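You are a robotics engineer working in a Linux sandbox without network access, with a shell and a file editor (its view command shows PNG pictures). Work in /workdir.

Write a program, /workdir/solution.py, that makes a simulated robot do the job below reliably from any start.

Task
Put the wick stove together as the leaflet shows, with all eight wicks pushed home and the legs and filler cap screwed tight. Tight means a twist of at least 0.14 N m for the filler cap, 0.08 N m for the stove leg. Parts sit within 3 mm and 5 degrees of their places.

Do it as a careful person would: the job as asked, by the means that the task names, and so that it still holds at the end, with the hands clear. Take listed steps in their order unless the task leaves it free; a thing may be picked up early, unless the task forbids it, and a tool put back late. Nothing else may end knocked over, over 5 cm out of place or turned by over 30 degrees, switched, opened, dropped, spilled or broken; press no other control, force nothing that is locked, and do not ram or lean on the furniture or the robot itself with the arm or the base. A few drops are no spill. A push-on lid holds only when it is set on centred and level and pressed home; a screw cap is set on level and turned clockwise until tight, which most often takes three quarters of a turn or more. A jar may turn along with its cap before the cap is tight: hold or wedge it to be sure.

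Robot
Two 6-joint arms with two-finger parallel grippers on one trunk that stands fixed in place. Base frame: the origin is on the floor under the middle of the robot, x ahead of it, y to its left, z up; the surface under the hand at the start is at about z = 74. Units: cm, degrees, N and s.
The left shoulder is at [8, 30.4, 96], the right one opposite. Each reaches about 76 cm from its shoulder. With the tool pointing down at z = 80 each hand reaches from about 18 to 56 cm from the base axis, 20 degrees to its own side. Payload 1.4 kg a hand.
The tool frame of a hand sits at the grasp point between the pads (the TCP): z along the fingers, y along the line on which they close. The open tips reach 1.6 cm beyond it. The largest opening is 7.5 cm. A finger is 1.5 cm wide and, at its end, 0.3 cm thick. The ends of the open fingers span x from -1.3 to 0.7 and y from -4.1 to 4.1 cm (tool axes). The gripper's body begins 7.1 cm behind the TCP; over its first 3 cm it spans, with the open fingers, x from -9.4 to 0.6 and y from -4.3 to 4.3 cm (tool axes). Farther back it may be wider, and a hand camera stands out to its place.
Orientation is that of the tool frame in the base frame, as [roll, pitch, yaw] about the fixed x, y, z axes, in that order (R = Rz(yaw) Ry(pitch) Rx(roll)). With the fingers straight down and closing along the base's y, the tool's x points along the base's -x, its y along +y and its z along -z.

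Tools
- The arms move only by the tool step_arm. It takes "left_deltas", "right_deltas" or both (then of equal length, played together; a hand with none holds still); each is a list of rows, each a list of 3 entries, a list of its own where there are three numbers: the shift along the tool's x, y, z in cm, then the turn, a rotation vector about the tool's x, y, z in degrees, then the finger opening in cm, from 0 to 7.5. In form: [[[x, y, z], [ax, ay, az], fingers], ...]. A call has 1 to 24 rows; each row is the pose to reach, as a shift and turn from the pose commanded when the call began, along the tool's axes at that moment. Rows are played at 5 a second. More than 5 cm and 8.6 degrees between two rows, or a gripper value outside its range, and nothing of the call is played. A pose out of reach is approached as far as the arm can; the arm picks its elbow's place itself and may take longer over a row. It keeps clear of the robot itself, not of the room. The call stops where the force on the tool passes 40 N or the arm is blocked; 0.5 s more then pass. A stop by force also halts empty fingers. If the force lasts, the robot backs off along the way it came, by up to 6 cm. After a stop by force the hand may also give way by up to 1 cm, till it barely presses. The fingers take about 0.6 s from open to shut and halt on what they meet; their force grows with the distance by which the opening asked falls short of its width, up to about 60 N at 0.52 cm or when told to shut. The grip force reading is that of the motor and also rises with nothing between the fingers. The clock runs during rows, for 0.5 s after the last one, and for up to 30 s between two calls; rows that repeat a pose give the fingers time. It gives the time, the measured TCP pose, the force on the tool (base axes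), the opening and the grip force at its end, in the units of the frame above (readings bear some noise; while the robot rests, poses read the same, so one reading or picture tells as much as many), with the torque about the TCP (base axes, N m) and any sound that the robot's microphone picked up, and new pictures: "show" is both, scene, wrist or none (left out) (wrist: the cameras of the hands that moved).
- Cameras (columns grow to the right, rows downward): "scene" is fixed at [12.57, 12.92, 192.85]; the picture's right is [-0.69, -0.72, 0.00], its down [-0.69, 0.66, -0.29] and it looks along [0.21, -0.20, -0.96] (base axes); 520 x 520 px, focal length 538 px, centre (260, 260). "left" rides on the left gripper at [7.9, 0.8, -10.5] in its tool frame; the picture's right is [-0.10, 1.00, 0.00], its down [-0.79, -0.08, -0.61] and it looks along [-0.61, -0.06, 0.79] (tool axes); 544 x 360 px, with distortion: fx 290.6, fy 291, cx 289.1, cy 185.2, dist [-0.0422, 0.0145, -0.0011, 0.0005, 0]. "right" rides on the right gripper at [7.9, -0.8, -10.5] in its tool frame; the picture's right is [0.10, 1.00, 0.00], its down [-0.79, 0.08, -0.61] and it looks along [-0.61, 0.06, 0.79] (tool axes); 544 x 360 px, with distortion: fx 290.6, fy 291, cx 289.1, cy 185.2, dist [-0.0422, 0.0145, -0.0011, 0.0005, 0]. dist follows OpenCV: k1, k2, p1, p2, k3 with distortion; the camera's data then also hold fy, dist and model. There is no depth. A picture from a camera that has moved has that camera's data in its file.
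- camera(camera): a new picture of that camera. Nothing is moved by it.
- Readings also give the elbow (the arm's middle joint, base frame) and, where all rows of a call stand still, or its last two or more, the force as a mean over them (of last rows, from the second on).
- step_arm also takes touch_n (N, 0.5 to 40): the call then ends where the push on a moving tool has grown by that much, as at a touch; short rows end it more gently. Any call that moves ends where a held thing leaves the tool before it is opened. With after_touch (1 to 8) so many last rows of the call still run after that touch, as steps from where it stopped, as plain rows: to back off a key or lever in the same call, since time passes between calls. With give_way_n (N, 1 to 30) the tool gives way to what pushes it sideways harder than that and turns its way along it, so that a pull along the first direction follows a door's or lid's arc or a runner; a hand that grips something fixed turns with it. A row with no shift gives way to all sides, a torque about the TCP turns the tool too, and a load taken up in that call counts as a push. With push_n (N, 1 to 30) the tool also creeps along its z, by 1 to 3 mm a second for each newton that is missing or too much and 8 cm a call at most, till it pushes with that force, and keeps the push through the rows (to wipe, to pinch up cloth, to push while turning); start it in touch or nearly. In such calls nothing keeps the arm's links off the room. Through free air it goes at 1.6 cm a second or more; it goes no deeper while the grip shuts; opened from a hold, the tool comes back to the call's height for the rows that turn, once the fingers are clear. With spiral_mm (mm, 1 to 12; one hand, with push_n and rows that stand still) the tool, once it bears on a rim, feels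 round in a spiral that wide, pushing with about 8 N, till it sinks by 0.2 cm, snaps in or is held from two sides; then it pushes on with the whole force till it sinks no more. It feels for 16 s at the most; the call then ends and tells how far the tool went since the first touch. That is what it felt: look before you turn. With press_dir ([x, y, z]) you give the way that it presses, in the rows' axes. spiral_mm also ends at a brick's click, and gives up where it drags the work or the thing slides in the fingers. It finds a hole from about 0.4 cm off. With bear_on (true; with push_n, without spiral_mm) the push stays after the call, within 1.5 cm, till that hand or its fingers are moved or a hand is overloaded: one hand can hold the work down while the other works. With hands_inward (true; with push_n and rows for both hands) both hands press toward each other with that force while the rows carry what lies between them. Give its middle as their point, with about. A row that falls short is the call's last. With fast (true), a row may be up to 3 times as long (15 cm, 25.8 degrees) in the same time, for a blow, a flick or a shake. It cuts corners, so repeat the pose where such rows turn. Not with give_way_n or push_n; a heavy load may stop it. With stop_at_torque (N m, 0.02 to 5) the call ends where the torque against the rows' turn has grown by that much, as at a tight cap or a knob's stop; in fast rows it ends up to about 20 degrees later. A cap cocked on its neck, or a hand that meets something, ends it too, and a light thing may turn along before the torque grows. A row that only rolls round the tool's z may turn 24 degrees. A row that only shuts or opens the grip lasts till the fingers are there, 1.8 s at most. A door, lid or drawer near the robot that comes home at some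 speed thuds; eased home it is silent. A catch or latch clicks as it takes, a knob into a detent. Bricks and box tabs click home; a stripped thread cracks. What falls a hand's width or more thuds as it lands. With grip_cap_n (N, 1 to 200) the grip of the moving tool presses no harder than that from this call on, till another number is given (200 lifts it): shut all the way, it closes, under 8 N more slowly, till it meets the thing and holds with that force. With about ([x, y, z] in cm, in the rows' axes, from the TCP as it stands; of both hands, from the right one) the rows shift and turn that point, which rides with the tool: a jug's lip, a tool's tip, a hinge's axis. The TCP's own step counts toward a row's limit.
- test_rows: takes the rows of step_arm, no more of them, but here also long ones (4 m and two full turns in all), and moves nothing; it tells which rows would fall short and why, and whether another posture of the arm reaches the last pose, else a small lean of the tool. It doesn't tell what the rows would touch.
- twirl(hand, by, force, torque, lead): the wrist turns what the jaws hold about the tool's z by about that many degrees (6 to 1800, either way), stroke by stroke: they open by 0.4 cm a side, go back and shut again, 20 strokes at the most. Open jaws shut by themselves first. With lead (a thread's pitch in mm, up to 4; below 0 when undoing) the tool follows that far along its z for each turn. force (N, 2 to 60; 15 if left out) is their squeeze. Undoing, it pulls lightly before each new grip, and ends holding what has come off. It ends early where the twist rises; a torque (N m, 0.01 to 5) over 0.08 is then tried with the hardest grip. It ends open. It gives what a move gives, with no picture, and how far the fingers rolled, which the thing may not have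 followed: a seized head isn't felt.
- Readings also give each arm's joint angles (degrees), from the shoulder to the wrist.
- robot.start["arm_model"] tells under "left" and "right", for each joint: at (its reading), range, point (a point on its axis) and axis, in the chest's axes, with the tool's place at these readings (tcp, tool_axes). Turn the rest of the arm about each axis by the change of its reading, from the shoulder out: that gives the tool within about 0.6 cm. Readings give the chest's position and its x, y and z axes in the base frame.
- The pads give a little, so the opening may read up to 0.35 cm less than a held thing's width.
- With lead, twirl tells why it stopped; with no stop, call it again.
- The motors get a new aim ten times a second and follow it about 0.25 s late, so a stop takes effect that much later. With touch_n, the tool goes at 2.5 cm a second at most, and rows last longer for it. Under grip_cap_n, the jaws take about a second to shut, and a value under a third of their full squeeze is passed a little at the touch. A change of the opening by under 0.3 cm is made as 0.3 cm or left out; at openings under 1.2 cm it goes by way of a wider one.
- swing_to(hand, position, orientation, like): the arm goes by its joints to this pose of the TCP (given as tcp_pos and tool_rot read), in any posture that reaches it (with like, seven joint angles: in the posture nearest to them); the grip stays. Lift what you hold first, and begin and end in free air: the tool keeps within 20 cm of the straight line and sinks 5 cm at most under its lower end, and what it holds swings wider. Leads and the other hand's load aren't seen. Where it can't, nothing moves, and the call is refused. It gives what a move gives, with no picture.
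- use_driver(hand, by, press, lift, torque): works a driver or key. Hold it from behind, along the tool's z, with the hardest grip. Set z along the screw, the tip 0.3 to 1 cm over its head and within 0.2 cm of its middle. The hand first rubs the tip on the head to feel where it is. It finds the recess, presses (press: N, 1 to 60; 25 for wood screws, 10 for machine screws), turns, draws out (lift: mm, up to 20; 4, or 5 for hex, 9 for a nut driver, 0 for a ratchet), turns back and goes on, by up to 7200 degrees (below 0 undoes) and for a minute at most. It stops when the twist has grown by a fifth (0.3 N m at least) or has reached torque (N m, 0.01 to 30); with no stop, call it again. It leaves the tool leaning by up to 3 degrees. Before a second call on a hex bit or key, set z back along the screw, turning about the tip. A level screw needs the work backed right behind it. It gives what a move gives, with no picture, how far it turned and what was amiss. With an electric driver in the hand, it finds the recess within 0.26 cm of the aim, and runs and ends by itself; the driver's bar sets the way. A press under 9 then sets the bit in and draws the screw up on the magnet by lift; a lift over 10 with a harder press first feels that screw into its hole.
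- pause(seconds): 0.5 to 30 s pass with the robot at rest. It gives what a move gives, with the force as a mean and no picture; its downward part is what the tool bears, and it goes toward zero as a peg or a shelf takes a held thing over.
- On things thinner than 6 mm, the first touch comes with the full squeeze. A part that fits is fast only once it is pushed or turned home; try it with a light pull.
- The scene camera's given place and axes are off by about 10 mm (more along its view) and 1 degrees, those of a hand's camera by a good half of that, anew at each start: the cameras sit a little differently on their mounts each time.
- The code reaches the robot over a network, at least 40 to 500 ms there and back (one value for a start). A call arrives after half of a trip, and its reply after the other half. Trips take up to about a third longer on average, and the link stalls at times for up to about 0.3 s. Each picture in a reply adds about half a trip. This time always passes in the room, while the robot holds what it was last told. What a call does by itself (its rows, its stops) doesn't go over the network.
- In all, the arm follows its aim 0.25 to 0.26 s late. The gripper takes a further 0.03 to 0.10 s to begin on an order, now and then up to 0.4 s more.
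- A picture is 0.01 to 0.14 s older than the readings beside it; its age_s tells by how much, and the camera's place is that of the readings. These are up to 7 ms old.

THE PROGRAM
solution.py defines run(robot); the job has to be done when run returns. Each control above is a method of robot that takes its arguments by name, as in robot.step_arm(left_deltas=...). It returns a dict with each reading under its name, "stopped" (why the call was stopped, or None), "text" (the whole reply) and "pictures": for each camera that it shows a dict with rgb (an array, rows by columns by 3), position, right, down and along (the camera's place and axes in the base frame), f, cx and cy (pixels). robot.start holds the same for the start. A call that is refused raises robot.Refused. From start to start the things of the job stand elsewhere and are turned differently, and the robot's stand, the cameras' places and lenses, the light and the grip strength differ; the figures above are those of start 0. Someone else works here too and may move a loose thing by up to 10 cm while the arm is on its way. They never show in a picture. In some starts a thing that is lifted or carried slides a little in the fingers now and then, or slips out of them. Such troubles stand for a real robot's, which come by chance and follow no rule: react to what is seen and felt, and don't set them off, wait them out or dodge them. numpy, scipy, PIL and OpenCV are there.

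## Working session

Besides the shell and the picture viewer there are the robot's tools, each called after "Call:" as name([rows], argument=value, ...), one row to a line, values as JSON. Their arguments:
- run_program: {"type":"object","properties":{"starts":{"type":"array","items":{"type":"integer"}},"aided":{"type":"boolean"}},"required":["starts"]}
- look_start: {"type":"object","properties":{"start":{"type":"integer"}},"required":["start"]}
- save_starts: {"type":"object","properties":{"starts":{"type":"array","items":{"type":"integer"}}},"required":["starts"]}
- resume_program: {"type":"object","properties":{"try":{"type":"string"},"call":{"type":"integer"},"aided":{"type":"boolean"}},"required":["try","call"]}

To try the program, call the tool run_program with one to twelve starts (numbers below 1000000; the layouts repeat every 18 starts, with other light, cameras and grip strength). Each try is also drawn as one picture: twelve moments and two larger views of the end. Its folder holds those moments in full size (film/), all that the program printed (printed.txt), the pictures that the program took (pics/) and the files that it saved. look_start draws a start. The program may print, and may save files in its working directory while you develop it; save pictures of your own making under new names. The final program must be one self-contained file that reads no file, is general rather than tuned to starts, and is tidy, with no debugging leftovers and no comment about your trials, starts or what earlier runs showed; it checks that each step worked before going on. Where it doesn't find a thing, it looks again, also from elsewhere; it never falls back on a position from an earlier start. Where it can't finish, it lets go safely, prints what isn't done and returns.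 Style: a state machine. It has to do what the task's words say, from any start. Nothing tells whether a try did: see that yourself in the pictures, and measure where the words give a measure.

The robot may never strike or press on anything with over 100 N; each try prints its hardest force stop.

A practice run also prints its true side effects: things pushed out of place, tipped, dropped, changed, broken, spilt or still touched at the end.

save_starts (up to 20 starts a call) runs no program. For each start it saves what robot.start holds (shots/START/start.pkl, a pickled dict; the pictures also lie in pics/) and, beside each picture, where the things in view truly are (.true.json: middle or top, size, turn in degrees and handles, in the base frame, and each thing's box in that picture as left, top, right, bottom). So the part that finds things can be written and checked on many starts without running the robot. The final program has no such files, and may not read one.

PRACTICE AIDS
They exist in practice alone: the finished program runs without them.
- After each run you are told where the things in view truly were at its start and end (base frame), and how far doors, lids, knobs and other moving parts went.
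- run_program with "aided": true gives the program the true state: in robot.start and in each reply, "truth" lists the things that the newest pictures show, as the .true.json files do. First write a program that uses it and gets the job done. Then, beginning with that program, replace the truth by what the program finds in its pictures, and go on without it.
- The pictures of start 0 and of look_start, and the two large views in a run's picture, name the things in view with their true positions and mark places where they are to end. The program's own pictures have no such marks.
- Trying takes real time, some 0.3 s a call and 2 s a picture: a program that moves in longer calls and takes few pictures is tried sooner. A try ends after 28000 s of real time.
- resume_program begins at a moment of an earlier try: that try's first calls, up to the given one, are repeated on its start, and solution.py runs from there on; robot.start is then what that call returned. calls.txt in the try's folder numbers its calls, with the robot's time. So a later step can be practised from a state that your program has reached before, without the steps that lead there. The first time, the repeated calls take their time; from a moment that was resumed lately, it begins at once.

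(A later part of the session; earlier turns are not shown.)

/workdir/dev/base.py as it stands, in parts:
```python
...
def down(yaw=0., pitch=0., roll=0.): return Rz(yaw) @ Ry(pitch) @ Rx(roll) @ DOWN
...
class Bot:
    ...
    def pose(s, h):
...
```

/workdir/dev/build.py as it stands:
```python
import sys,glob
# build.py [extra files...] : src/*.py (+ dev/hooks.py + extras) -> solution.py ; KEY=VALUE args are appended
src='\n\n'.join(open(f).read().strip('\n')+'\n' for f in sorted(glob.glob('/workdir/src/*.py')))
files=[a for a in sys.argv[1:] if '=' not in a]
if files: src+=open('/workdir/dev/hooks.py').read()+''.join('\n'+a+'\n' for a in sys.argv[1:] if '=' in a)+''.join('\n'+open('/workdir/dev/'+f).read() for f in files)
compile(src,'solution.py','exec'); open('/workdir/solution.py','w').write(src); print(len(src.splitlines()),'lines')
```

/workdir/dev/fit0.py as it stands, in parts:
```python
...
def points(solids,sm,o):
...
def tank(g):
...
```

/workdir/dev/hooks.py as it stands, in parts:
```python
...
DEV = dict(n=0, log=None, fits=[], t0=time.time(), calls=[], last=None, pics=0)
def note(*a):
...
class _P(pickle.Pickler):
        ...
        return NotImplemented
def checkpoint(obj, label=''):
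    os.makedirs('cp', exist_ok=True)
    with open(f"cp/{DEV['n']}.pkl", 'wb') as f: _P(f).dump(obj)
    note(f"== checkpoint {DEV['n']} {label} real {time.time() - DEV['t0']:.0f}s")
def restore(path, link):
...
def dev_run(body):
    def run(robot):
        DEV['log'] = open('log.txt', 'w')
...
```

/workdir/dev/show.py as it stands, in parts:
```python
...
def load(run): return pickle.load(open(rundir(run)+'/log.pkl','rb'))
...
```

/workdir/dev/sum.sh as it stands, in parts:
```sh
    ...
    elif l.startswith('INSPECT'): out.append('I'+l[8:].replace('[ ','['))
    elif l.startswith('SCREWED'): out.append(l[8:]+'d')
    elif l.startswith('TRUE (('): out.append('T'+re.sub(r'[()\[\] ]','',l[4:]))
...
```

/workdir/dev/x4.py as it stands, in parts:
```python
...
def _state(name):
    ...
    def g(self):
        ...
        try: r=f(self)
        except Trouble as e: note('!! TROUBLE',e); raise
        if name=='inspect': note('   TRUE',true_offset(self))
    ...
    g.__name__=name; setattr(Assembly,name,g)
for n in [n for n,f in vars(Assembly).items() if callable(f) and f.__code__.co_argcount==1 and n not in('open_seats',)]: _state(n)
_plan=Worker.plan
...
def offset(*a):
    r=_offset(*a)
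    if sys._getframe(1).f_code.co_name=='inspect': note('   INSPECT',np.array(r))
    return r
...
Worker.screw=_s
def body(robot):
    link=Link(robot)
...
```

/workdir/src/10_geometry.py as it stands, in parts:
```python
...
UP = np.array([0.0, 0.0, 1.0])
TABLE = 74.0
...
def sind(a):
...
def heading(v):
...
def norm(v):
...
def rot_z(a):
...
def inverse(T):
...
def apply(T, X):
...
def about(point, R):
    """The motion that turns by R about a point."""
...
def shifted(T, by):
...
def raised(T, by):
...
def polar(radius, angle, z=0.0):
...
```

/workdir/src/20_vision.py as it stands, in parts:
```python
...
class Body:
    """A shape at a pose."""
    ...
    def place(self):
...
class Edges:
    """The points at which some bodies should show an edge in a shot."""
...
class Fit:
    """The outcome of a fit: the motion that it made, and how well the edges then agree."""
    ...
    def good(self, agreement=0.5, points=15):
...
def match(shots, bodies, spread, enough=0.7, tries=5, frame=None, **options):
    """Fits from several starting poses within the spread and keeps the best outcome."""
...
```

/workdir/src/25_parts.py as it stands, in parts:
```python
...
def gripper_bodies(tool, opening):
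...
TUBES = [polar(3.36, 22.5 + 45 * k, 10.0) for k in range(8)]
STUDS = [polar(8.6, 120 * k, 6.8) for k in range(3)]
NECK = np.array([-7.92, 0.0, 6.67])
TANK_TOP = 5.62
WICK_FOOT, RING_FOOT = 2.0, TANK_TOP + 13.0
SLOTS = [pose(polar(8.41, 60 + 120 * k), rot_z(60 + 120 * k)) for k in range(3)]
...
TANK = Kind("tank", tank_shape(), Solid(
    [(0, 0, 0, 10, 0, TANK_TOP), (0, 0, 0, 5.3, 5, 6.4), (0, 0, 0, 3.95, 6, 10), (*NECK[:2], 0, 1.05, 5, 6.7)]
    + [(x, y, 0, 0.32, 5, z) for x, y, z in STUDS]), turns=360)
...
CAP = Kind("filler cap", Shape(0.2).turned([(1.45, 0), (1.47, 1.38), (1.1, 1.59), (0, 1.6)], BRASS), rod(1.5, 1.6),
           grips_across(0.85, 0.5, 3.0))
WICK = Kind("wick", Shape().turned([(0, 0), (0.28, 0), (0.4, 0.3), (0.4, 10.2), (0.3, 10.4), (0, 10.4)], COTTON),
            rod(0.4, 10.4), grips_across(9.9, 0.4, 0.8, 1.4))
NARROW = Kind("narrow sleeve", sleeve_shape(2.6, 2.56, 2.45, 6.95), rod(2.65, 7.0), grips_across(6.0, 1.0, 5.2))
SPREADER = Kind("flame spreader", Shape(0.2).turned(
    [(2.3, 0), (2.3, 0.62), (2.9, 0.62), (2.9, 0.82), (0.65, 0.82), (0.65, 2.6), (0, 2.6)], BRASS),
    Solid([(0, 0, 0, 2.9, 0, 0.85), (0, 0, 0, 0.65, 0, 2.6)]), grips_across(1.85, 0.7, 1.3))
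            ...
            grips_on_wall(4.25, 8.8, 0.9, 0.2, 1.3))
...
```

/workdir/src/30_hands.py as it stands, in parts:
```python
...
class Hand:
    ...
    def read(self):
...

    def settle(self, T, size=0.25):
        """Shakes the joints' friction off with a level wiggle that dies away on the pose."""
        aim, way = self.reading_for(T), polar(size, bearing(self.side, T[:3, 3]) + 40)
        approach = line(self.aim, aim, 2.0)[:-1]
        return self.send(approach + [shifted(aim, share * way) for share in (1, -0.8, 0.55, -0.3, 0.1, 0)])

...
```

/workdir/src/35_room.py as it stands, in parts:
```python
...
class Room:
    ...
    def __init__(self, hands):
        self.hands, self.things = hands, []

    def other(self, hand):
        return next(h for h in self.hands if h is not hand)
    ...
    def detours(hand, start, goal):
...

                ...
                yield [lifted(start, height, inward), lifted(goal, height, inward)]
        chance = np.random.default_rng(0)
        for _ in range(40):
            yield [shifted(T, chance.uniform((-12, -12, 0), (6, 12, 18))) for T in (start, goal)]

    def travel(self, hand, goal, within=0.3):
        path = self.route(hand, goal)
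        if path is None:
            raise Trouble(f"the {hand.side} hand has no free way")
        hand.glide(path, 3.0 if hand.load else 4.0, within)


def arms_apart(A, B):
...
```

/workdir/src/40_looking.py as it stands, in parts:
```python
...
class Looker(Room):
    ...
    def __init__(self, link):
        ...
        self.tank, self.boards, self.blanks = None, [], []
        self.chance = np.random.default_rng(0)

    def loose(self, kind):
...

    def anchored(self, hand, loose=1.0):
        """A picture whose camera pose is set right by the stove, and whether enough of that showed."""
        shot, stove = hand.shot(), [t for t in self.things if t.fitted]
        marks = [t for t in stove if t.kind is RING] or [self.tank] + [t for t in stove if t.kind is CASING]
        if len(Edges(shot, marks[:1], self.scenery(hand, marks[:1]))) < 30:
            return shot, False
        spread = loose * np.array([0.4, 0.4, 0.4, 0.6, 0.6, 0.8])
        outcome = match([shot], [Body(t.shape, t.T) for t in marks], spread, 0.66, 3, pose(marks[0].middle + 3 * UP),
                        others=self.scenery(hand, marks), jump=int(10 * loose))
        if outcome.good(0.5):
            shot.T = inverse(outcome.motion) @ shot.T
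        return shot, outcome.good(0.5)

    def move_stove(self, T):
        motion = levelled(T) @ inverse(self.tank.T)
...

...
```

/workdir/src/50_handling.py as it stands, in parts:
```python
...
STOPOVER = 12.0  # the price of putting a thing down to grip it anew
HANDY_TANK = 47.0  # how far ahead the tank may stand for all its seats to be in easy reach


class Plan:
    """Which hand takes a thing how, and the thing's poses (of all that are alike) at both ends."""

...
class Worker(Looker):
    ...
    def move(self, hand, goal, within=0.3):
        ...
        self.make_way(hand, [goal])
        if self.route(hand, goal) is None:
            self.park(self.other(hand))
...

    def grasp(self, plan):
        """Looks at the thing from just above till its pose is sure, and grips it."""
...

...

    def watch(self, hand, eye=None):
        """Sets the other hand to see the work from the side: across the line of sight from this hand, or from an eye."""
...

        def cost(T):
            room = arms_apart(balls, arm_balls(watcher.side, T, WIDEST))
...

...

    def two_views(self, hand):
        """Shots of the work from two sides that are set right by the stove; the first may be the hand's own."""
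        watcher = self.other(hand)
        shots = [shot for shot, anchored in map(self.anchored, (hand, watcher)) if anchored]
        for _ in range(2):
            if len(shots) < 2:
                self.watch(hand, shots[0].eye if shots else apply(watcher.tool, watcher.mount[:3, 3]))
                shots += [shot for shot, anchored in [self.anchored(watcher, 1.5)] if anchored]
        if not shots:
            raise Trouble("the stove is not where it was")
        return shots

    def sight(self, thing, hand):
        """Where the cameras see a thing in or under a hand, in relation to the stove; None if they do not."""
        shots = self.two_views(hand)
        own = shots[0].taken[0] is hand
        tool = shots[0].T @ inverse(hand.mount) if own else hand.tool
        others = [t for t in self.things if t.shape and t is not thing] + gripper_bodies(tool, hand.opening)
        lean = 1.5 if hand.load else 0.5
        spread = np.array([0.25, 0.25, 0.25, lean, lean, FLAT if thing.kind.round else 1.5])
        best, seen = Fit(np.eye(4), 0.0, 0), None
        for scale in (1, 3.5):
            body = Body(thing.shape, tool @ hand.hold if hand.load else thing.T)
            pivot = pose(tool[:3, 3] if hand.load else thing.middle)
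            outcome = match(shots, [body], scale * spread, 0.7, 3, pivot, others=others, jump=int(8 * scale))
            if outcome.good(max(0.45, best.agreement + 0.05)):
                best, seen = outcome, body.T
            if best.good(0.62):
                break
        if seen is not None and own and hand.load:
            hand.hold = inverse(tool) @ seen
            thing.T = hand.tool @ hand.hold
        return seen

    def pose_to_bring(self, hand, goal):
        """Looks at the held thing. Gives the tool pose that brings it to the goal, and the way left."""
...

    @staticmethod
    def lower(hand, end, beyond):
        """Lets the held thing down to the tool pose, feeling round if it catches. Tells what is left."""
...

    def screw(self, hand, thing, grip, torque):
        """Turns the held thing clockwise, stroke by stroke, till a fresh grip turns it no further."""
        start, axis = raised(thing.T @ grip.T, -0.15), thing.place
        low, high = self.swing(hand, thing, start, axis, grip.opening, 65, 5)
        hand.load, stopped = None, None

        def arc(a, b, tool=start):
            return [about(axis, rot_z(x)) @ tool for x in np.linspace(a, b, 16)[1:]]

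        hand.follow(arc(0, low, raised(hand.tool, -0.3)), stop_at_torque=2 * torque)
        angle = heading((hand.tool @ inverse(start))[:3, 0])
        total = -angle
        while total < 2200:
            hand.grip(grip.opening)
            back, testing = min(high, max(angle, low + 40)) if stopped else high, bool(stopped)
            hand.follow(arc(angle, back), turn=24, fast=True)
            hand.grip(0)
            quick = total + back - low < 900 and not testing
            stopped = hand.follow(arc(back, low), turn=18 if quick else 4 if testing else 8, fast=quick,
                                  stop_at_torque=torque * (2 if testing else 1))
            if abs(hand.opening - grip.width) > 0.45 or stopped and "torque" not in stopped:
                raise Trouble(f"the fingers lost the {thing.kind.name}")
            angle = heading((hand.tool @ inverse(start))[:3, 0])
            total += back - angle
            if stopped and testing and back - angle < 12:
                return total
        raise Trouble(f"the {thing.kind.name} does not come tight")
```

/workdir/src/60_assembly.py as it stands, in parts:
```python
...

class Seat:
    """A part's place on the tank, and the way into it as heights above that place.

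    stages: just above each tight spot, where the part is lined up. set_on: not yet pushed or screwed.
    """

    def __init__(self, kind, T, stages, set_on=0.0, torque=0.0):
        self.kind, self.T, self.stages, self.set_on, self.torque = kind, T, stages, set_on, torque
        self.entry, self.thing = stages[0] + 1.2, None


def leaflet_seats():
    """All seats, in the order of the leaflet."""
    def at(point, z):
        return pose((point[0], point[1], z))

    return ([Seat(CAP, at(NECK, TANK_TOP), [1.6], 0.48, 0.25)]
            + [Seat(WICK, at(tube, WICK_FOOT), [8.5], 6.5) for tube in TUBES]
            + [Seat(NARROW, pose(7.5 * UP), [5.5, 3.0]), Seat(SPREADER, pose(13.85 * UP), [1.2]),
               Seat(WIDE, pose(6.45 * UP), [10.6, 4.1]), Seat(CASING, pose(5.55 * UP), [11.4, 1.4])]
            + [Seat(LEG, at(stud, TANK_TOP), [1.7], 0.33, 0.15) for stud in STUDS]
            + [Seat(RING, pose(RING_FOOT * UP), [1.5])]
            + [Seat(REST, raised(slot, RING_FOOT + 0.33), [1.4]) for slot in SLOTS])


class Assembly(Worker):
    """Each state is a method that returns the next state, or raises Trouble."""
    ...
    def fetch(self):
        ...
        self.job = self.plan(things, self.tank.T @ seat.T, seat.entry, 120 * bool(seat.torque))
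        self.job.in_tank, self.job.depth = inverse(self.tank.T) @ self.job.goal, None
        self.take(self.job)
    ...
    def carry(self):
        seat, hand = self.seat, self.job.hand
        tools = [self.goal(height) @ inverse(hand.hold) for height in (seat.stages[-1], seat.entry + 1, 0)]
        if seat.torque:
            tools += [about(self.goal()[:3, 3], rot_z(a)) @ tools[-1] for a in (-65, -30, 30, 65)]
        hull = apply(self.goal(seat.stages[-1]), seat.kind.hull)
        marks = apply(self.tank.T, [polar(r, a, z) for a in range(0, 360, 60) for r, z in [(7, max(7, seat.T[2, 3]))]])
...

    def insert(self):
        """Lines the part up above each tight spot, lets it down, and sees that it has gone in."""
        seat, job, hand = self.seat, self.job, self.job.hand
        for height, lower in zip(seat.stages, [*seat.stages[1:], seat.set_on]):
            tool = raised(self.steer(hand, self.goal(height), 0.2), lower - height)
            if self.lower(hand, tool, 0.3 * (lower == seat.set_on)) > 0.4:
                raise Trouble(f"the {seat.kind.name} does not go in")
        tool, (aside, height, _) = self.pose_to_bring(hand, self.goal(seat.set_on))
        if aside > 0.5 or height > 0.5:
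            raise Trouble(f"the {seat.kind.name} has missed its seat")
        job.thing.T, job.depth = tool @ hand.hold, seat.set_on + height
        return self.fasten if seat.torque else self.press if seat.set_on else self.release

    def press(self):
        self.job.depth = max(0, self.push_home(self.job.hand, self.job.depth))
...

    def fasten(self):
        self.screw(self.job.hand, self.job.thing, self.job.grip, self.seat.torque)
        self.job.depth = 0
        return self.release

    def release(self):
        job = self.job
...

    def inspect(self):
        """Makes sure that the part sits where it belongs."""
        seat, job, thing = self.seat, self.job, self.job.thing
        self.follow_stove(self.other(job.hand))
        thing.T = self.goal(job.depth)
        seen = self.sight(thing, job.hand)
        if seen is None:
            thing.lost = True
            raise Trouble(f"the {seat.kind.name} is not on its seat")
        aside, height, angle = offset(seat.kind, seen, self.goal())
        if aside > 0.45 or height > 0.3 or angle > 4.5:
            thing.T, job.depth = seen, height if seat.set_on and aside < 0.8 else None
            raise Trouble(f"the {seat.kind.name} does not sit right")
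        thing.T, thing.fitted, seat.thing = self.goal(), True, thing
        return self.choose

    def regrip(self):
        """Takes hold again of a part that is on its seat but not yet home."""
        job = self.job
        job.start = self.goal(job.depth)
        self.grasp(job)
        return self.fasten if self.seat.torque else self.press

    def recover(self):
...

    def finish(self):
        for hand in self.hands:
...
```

```bash
cd /workdir && sed -n '/-- fasten/,$p' runs/022_start0/log.txt | head -14 | cut -c1-170; grep -h "stop_a" runs/019_start6/log.txt | sed 's/STOP stopped in row \([0-9]*\) ([a-z]* hand): \(.\{62\}\).*/STOP \1 \2/' | cut -c1-190 | tail -8; cat runs/022_start0/printed.txt | tail -5
```

```text
-- fasten leg 
#155 t309 l 8x 1.4cm 55d stop_a=0.3 > 51.31,2.01,92.36 F -13,3,-6 Mz 0.05 o 1.46  
#156 t310 l 1x 0.0cm 0d > 51.58,2.07,92.39 F -5,1,-3 Mz 0.04 o 2.76  
#157 t312 l 5x 2.4cm 110d fast=True > 50.43,0.58,92.87 F -10,9,-3 Mz -0.09 o 2.76  
#158 t313 l 1x 0.0cm 0d > 50.27,1.01,92.83 F -5,6,-1 Mz 0.04 o 1.48  
#159 t316 l 8x 2.4cm 110d fast=True stop_a=0.15 > 51.34,2.30,92.60 F -12,4,-0 Mz 0.09 o 1.46  
#160 t317 l 1x 0.0cm 0d > 51.79,2.07,92.75 F 9,-4,2 Mz 0.01 o 2.76  
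#161 t319 l 5x 2.4cm 110d fast=True > 50.52,0.59,92.89 F -1,3,-2 Mz -0.03 o 2.77  
#162 t320 l 1x 0.0cm 0d > 50.31,0.97,92.79 F 2,-1,2 Mz -0.01 o 1.48  
#163 t324 l 8x 2.4cm 110d fast=True stop_a=0.15 > 51.35,2.24,92.59 F -13,5,-0 Mz 0.08 o 1.48  
#164 t325 l 1x 0.0cm 0d > 51.74,2.15,92.68 F 5,-3,1 Mz 0.01 o 2.78  
#165 t327 l 5x 2.4cm 110d fast=True > 50.41,0.46,92.94 F -8,7,-2 Mz -0.06 o 2.78  
#166 t328 l 1x 0.0cm 0d > 50.23,0.90,92.92 F 4,-2,4 Mz -0.06 o 1.46  
#167 t332 l 8x 2.4cm 110d fast=True stop_a=0.15 > 51.36,2.28,92.66 F -12,5,-1 Mz 0.06 o 1.46  
#82 t182 r 8x 0.8cm 130d stop_a=0.25 fast=True > 37.84,7.39,82.03 F -9,-10,-0 Mz 0.08 o 2.88  
#86 t190 r 8x 0.8cm 130d stop_a=0.25 fast=True > 37.73,7.49,82.05 F -5,-8,-0 Mz 0.07 o 2.88  
#90 t198 r 8x 0.8cm 130d stop_a=0.25 fast=True > 37.84,7.37,82.03 F -4,-6,0 Mz 0.09 o 2.85  
#94 t206 r 8x 0.8cm 130d stop_a=0.25 fast=True > 37.71,7.47,82.06 F -6,-8,1 Mz 0.09 o 2.88  
#98 t214 r 8x 0.8cm 130d stop_a=0.25 fast=True > 37.75,7.47,82.16 F 7,8,1 Mz 0.12 o 2.88  
#102 t225 r 19x 0.8cm 130d stop_a=0.25 > 37.70,7.45,82.06 F -3,-5,0 Mz 0.07 o 2.88  
#106 t235 r 19x 0.8cm 130d stop_a=0.25 > 37.66,7.33,82.11 F 2,4,2 Mz -0.13 o 2.85 STOP 17 the torque grew by the amount asked; the commanded pose is now
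#110 t241 r 12x 0.3cm 40d stop_a=0.5 > 37.70,7.15,81.82 F 3,5,3 Mz -0.21 o 2.88 STOP 3 the torque grew by the amount asked; the commanded pose is now
no hand can bring the pan rest to its place
no hand can bring the pan rest to its place
no hand can bring the pan rest to its place
no hand can bring the pan rest to its place
no hand can bring the pan rest to its place
```

```bash
cd /workdir && mkdir -p bak && cp -r src bak/src_ctx6 && python3 - <<'EOF'
import re
def sub(path, old, new, count=1):
    s=open(path).read(); assert s.count(old)>=1, (path, old[:60]); open(path,'w').write(s.replace(old,new,count))
def between(path, a, b, new):
    s=open(path).read(); i=s.index(a); j=s.index(b,i) if b else len(s); open(path,'w').write(s[:i]+new+s[j:])
open('dev/ed.py','w').write('''def sub(path, old, new, count=1):
    path='/workdir/src/'+path if '/' not in path else path
    s=open(path).read(); assert s.count(old)>=1, (path, old[:60]); open(path,'w').write(s.replace(old,new,count))
def between(path, a, b, new):
    path='/workdir/src/'+path if '/' not in path else path
    s=open(path).read(); i=s.index(a); j=s.index(b,i) if b else len(s); open(path,'w').write(s[:i]+new+s[j:])
''')
sub('src/25_parts.py','WICK_FOOT, RING_FOOT = 2.0, TANK_TOP + 13.0','WICK_FOOT, RING_FOOT = 2.0, 18.42')
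between('src/40_looking.py','    def anchored(','    def move_stove','''    def anchored(self, hand, loose=1.0):
        """A picture whose camera pose is set right by the stove, and whether enough of that showed."""
        shot, stove = hand.shot(), [t for t in self.things if t.fitted and t.kind is not WICK]
        marks, turn = [t for t in stove if t.kind is RING] or [t for t in stove if t.kind in (TANK, CAP, LEG)], 0.6
        if len(Edges(shot, marks[:1], self.scenery(hand, marks[:1]))) < 60:
            marks, turn = stove, 0.2
        spread = loose * np.array([0.4, 0.4, 0.4, turn, turn, 1.3 * turn])
        outcome = match([shot], [Body(t.shape, t.T) for t in marks], spread, 0.66, 3, pose(marks[0].middle + 3 * UP),
                        others=self.scenery(hand, marks), jump=int(10 * loose))
        if outcome.good(0.5, 25):
            shot.T = inverse(outcome.motion) @ shot.T
        return shot, outcome.good(0.5, 25)

''')
between('src/50_handling.py','    def watch(','        def cost(T):','''    def watch(self, hand, anew=False):
        """Sets the other hand to see the work from the side, across the line of sight from this hand."""
        watcher, (points, tools) = self.other(hand), self.work_site
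        middle, distance = points.mean(0), 20 + 0.7 * np.ptp(points, axis=0).max()
        balls = np.stack([arm_balls(hand.side, T, hand.opening + 2) for T in tools])
        eye = apply(tools[0], hand.mount[:3, 3])

''')
between('src/50_handling.py','    def two_views(','    def pose_to_bring','''    def two_views(self, hand):
        """Shots of the work from the hand and from the watching hand, set right by the stove."""
        own = self.anchored(hand)[0]
        for loose in (1.0, 1.5, 2.0):
            side, anchored = self.anchored(self.other(hand), loose)
            if anchored:
                return [own, side]
            self.watch(hand, anew=True)
        raise Trouble("the stove is not where it was")

    def sight(self, thing, hand):
        """Where the cameras see a thing in or under a hand, in relation to the stove; None if they do not."""
        shots = self.two_views(hand)
        tool = shots[0].T @ inverse(hand.mount)
        others = [t for t in self.things if t.shape and t is not thing] + gripper_bodies(tool, hand.opening)
        lean, pivot = (1.5, pose(tool[:3, 3])) if hand.load else (0.5, pose(thing.middle))
        usual = np.array([0.25, 0.25, 0.25, lean, lean, FLAT if thing.kind.round else 1.5])
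        guesses = [(usual, pivot, 3, 8), (3.5 * usual, pivot, 3, 28), (SLIDING, tool, 12, 28)]
        best, seen = Fit(np.eye(4), 0.0, 0), None
        for spread, frame, tries, jump in guesses[:3 if hand.load else 2]:
            body = Body(thing.shape, tool @ hand.hold if hand.load else thing.T)
            outcome = match(shots, [body], spread, 0.7, tries, frame, others=others, jump=jump)
            if outcome.good(max(0.45, best.agreement + 0.08)):
                best, seen = outcome, body.T
            if best.good(0.62):
                break
        if seen is not None and hand.load:
            hand.hold = inverse(tool) @ seen
            thing.T = hand.tool @ hand.hold
        return seen

''')
between('src/50_handling.py','    @staticmethod\n    def lower(','    @staticmethod\n    def push_home','''    def thread(self, hand, mouth, depth):
        """Brings the held thing past a tight spot, which it meets at the pose mouth, a depth above its seat.

        A thing that catches there is lifted and tried a little aside. Gives the tool's pose at the mouth.
        """
        unsure = heading(mouth[:3, 3] - apply(self.other(hand).tool, self.other(hand).mount[:3, 3]))
        for radius, angle in PECKS:
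            aim = shifted(mouth, polar(radius, unsure + angle))
            tool = raised(self.steer(hand, raised(aim, HOVER), 0.2), -HOVER)
            hand.settle(raised(tool, -PROBE), 0.15, 0.3)
            short, allowed = hand.tool[2, 3] - tool[2, 3] + PROBE, 0.27 + max(0.0, PROBE - depth)
            upright, (_, height, lean) = self.pose_to_bring(hand, raised(aim, -PROBE))
            if short < allowed and height + hand.load.kind.radius * sind(lean) < allowed + 0.15:
                return raised(upright, PROBE)
            hand.follow([raised(tool, HOVER + 0.2)], 1.0)
        raise Trouble(f"the {hand.load.kind.name} does not go in")

    @staticmethod
    def lower(hand, end, beyond):
        """Lets the held thing down to the tool pose, and tells what is left of the way."""
        hand.follow([raised(end, -beyond)], step=0.5, rest=1, touch_n=16)
        hand.check_load()
        return hand.tool[2, 3] - end[2, 3]

''')
between('src/50_handling.py','    def screw(',None,'''    def screw(self, hand, thing, grip, torque):
        """Turns the held thing clockwise, stroke by stroke, till fresh grips turn it no further."""
        start, axis = raised(thing.T @ grip.T, -0.15), thing.place
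        low, high = self.swing(hand, thing, start, axis, grip.opening, 65, 5)
        hand.load, stops = None, 0

        def arc(a, b, tool=start):
            return [about(axis, rot_z(x)) @ tool for x in np.linspace(a, b, 16)[1:]]

        hand.follow(arc(0, low, raised(hand.tool, -0.3)), stop_at_torque=2 * torque)
        angle = heading((hand.tool @ inverse(start))[:3, 0])
        total = -angle
        for _ in range(2200 // max(30, int(high - low))):
            hand.grip(grip.opening)
            back = min(high, max(angle, low + 45)) if stops else high
            hand.follow(arc(angle, back), turn=24, fast=True)
            hand.grip(0)
            quick = total + back - low < 900 and not stops
            stopped = hand.follow(arc(back, low), turn=18 if quick else 4 if stops else 8, fast=quick,
                                  stop_at_torque=torque * (2 if stops else 1))
            if abs(hand.opening - grip.width) > 0.45 or stopped and "torque" not in stopped:
                raise Trouble(f"the fingers lost the {thing.kind.name}")
            angle = heading((hand.tool @ inverse(start))[:3, 0])
            total, stops = total + back - angle, stops + 1 if stopped else 0
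            if stops >= 3 and back - angle < 30:
                return total
        raise Trouble(f"the {thing.kind.name} does not come tight")
''')
sub('src/50_handling.py','''HANDY_TANK = 47.0  # how far ahead the tank may stand for all its seats to be in easy reach
''','''HANDY_TANK = 47.0  # how far ahead the tank may stand for all its seats to be in easy reach
SLIDING = (1.2, 0.25, 1.2, 1.5, 20.0, 1.5)  # how a thing may shift and turn between the pads
HOVER, PROBE = 0.5, 0.7  # how far above a tight spot a thing is lined up, and how deep it is tried
PECKS = [(0.0, 0)] + [(radius, angle) for radius in (0.22, 0.44) for angle in (0, 180, 60, 240, 120, 300)]
''')
sub('src/30_hands.py','def settle(self, T, size=0.25):','def settle(self, T, size=0.25, step=2.0):')
sub('src/30_hands.py','approach = line(self.aim, aim, 2.0)[:-1]','approach = line(self.aim, aim, step)[:-1]')

between('src/60_assembly.py','class Seat:','class Assembly','''class Seat:
    """A part's place on the tank, and the way into it as heights above that place.

    mouths: where the part meets a tight spot. set_on: where it stands before it is pushed or screwed home.
    """

    def __init__(self, kind, T, mouths, set_on=0.0, torque=0.0):
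        self.kind, self.T, self.mouths, self.set_on, self.torque = kind, T, mouths, set_on, torque
        self.entry, self.thing = mouths[0] + 1.7, None


def leaflet_seats():
    """All seats, in the order of the leaflet."""
    def at(point, z):
        return pose((point[0], point[1], z))

    return ([Seat(CAP, at(NECK, TANK_TOP), [1.05], 0.48, 0.25)]
            + [Seat(WICK, at(tube, WICK_FOOT), [8.0], 6.5) for tube in TUBES]
            + [Seat(NARROW, pose(7.5 * UP), [4.9, 2.5]), Seat(SPREADER, pose(13.95 * UP), [0.65]),
               Seat(WIDE, pose(6.45 * UP), [10.0, 5.95, 3.55]), Seat(CASING, pose(5.55 * UP), [10.7, 0.85])]
            + [Seat(LEG, at(stud, TANK_TOP), [1.18], 0.33, 0.15) for stud in STUDS]
            + [Seat(RING, pose(RING_FOOT * UP), [1.1])]
            + [Seat(REST, raised(slot, RING_FOOT + 0.33), [0.86]) for slot in SLOTS])


''')
sub('src/60_assembly.py','for height in (seat.stages[-1], seat.entry + 1, 0)]','for height in (seat.mouths[-1], seat.entry + 1, 0)]')
sub('src/60_assembly.py','hull = apply(self.goal(seat.stages[-1]), seat.kind.hull)','hull = apply(self.goal(seat.mouths[-1] + HOVER), seat.kind.hull)')
between('src/60_assembly.py','    def insert(','    def press(','''    def insert(self):
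        """Brings the part past each tight spot, and lets it down."""
        seat, job, hand = self.seat, self.job, self.job.hand
        for height, lower in zip(seat.mouths, [h + HOVER for h in seat.mouths[1:]] + [seat.set_on]):
            tool = raised(self.thread(hand, self.goal(height), height - seat.set_on), lower - height)
            left = self.lower(hand, tool, 0.25 * (lower == seat.set_on))
            if left > 0.45 and seat.kind is not WICK:
                raise Trouble(f"the {seat.kind.name} does not go down")
        job.thing.T, job.depth = tool @ hand.hold, seat.set_on + left
        return self.fasten if seat.torque else self.press if seat.set_on else self.release

''')
between('src/60_assembly.py','    def fasten(','    def release(','''    def fasten(self):
        self.job.turned += self.screw(self.job.hand, self.job.thing, self.job.grip, self.seat.torque)
        self.job.depth = 0
        return self.release

''')
sub('src/60_assembly.py','self.job.in_tank, self.job.depth = inverse(self.tank.T) @ self.job.goal, None','self.job.in_tank, self.job.depth, self.job.turned = inverse(self.tank.T) @ self.job.goal, None, 0')
between('src/60_assembly.py','    def inspect(','    def regrip(','''    def inspect(self):
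        """Makes sure that the part sits where it belongs. One that came tight after many turns does."""
        seat, job, thing = self.seat, self.job, self.job.thing
        self.follow_stove(self.other(job.hand))
        if job.turned < 600 and not self.sits_right():
            self.watch(job.hand, anew=True)
            if not self.sits_right():
                raise Trouble(f"the {seat.kind.name} does not sit right")
        thing.T, thing.fitted, seat.thing = self.goal(), True, thing
        return self.choose

    def sits_right(self):
        seat, job, thing = self.seat, self.job, self.job.thing
        thing.T = self.goal(job.depth or 0.0)
        seen = self.sight(thing, job.hand)
        thing.lost = seen is None
        if thing.lost:
            return False
        aside, height, lean = offset(seat.kind, seen, self.goal())
        thing.T, job.depth = seen, max(0.0, height) if seat.set_on and aside < 1.0 else None
        return aside < 0.6 and height + seat.kind.radius * sind(lean) < 0.4 and lean < 6

''')
sub('dev/x4.py',"n not in('open_seats',)]","n not in('open_seats','sits_right')]")
sub('dev/x4.py',"co_name=='inspect'","co_name=='sits_right'")
EOF
sed -n '/def offset/,/^class/p' src/50_handling.py | head -8; grep -h "Iwick\|INSPECT" runs/020_start*/log.txt | head
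```

```text
def offset(kind, T, goal):
    """How far a part's foot is from a goal: sideways, upwards, and in degrees."""
    off = inverse(goal) @ T
    angle = tilt(off) if kind.round else min(gap(off, turn)[1] for turn in kind.turns)
    return norm(off[:2, 3]), off[2, 3], angle


class Worker(Looker):
INSPECT wick [0.05 0.2  0.35]
INSPECT wick [0.11 0.7  2.16]
INSPECT wick [0.21 0.79 1.66]
INSPECT wick [0.03 0.19 0.1 ]
INSPECT wick [0.01 0.71 0.34]
INSPECT wick [0.06 0.05 0.39]
INSPECT wick [0.04 0.22 0.17]
INSPECT wick [0.15 0.62 1.14]
```

```bash
cd /workdir && python3 - <<'EOF'
exec(open('dev/ed.py').read())
between('60_assembly.py','    def finish(','def run(robot)','''    def give_up(self):
        """Puts back what is held, where that can be done."""
        if self.job and self.job.hand.load:
            self.job.goal = self.job.start
            self.put_down(self.job)
        return self.finish

    def finish(self):
        for hand in self.hands:
            if hand.load or hand.asked == 0:
                self.let_go(hand, hand.opening + 1.5, 4.0)
        for hand in sorted(self.hands, key=lambda hand: -norm(hand.tool[:3, 3] - (45, 0, TABLE))):
            self.park(hand)

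    def work(self, state):
        while state:
            try:
                state = state()
            except (Trouble, ValueError, cv2.error) as trouble:
                print(f"{state.__name__}: {trouble}")
                self.troubles += 1
                ways_on = [self.recover] * PATIENCE + [self.give_up, self.give_up, self.finish, self.finish, None]
                state = ways_on[self.troubles - 1]
        left = [seat.kind.name for seat in self.open_seats()]
        print("Not fitted: " + ", ".join(left) if left else "The stove is put together.")


''')
sub('35_room.py','''    @staticmethod
    def detours(hand, start, goal):''','''    def detours(self, hand, start, goal):''')
sub('35_room.py','''        chance = np.random.default_rng(0)
        for _ in range(40):
            yield [shifted(T, chance.uniform(''','''        for _ in range(40):
            yield [shifted(T, self.chance.uniform(''')
sub('35_room.py','''        self.hands, self.things = hands, []
''','''        self.hands, self.things = hands, []
        self.chance = np.random.default_rng(0)
''')
sub('40_looking.py','''        self.chance = np.random.default_rng(0)
''','')
between('50_handling.py','        if self.route(hand, goal) is None:','    def grasp(','''        path = self.route(hand, goal)
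        if path is None:
            self.park(self.other(hand))
        self.travel(hand, goal, within, path)

''')
sub('35_room.py','''    def travel(self, hand, goal, within=0.3):
        path = self.route(hand, goal)''','''    def travel(self, hand, goal, within=0.3, path=None):
        path = path or self.route(hand, goal)''')
sub('dev/x4.py',"except Trouble as e: note('!! TROUBLE',e); raise","except Trouble as e: note('!! TROUBLE',e); checkpoint(self,'trouble',True); raise\n        except Exception: note('!! TROUBLE EXC',traceback.format_exc()); raise")
sub('dev/hooks.py',"def checkpoint(obj, label=''):","def checkpoint(obj, label='', quiet=False):")
sub('dev/hooks.py',"""    note(f"== checkpoint""","""    if not quiet: note(f"== checkpoint""")
sub('dev/hooks.py',"""real {time.time() - DEV['t0']:.0f}s")""","""real {time.time() - DEV['t0']:.0f}s cpu {time.process_time():.0f}s")""")
sub('dev/x4.py',"def body(robot):","""_push=Worker.push_home
def _ph(*a):
    r=_push(*a); note('   PUSHED',round(r,2)); return r
Worker.push_home=staticmethod(_ph)
_steer=Worker.steer
def _st(self,*a):
    note('   PECK'); return _steer(self,*a)
Worker.steer=_st
def body(robot):""")
sub('dev/sum.sh',"    elif l.startswith('SCREWED')","    elif l.startswith('PECK'): out[-1:]=[out[-1]+'p'] if out and set(out[-1])=={'p'} else out[-1:]+['p']\n    elif l.startswith('PUSHED'): out.append('L'+l[7:])\n    elif l.startswith('SCREWED')")
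EOF
python3 dev/build.py x4.py
(nohup bash -c 'for i in $(seq 1 400); do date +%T; free -m | sed -n 2p; top -bn1 | head -12 | tail -5; sleep 30; done' > /tmp/mon.txt 2>&1 &)
```

```text
2296 lines
```

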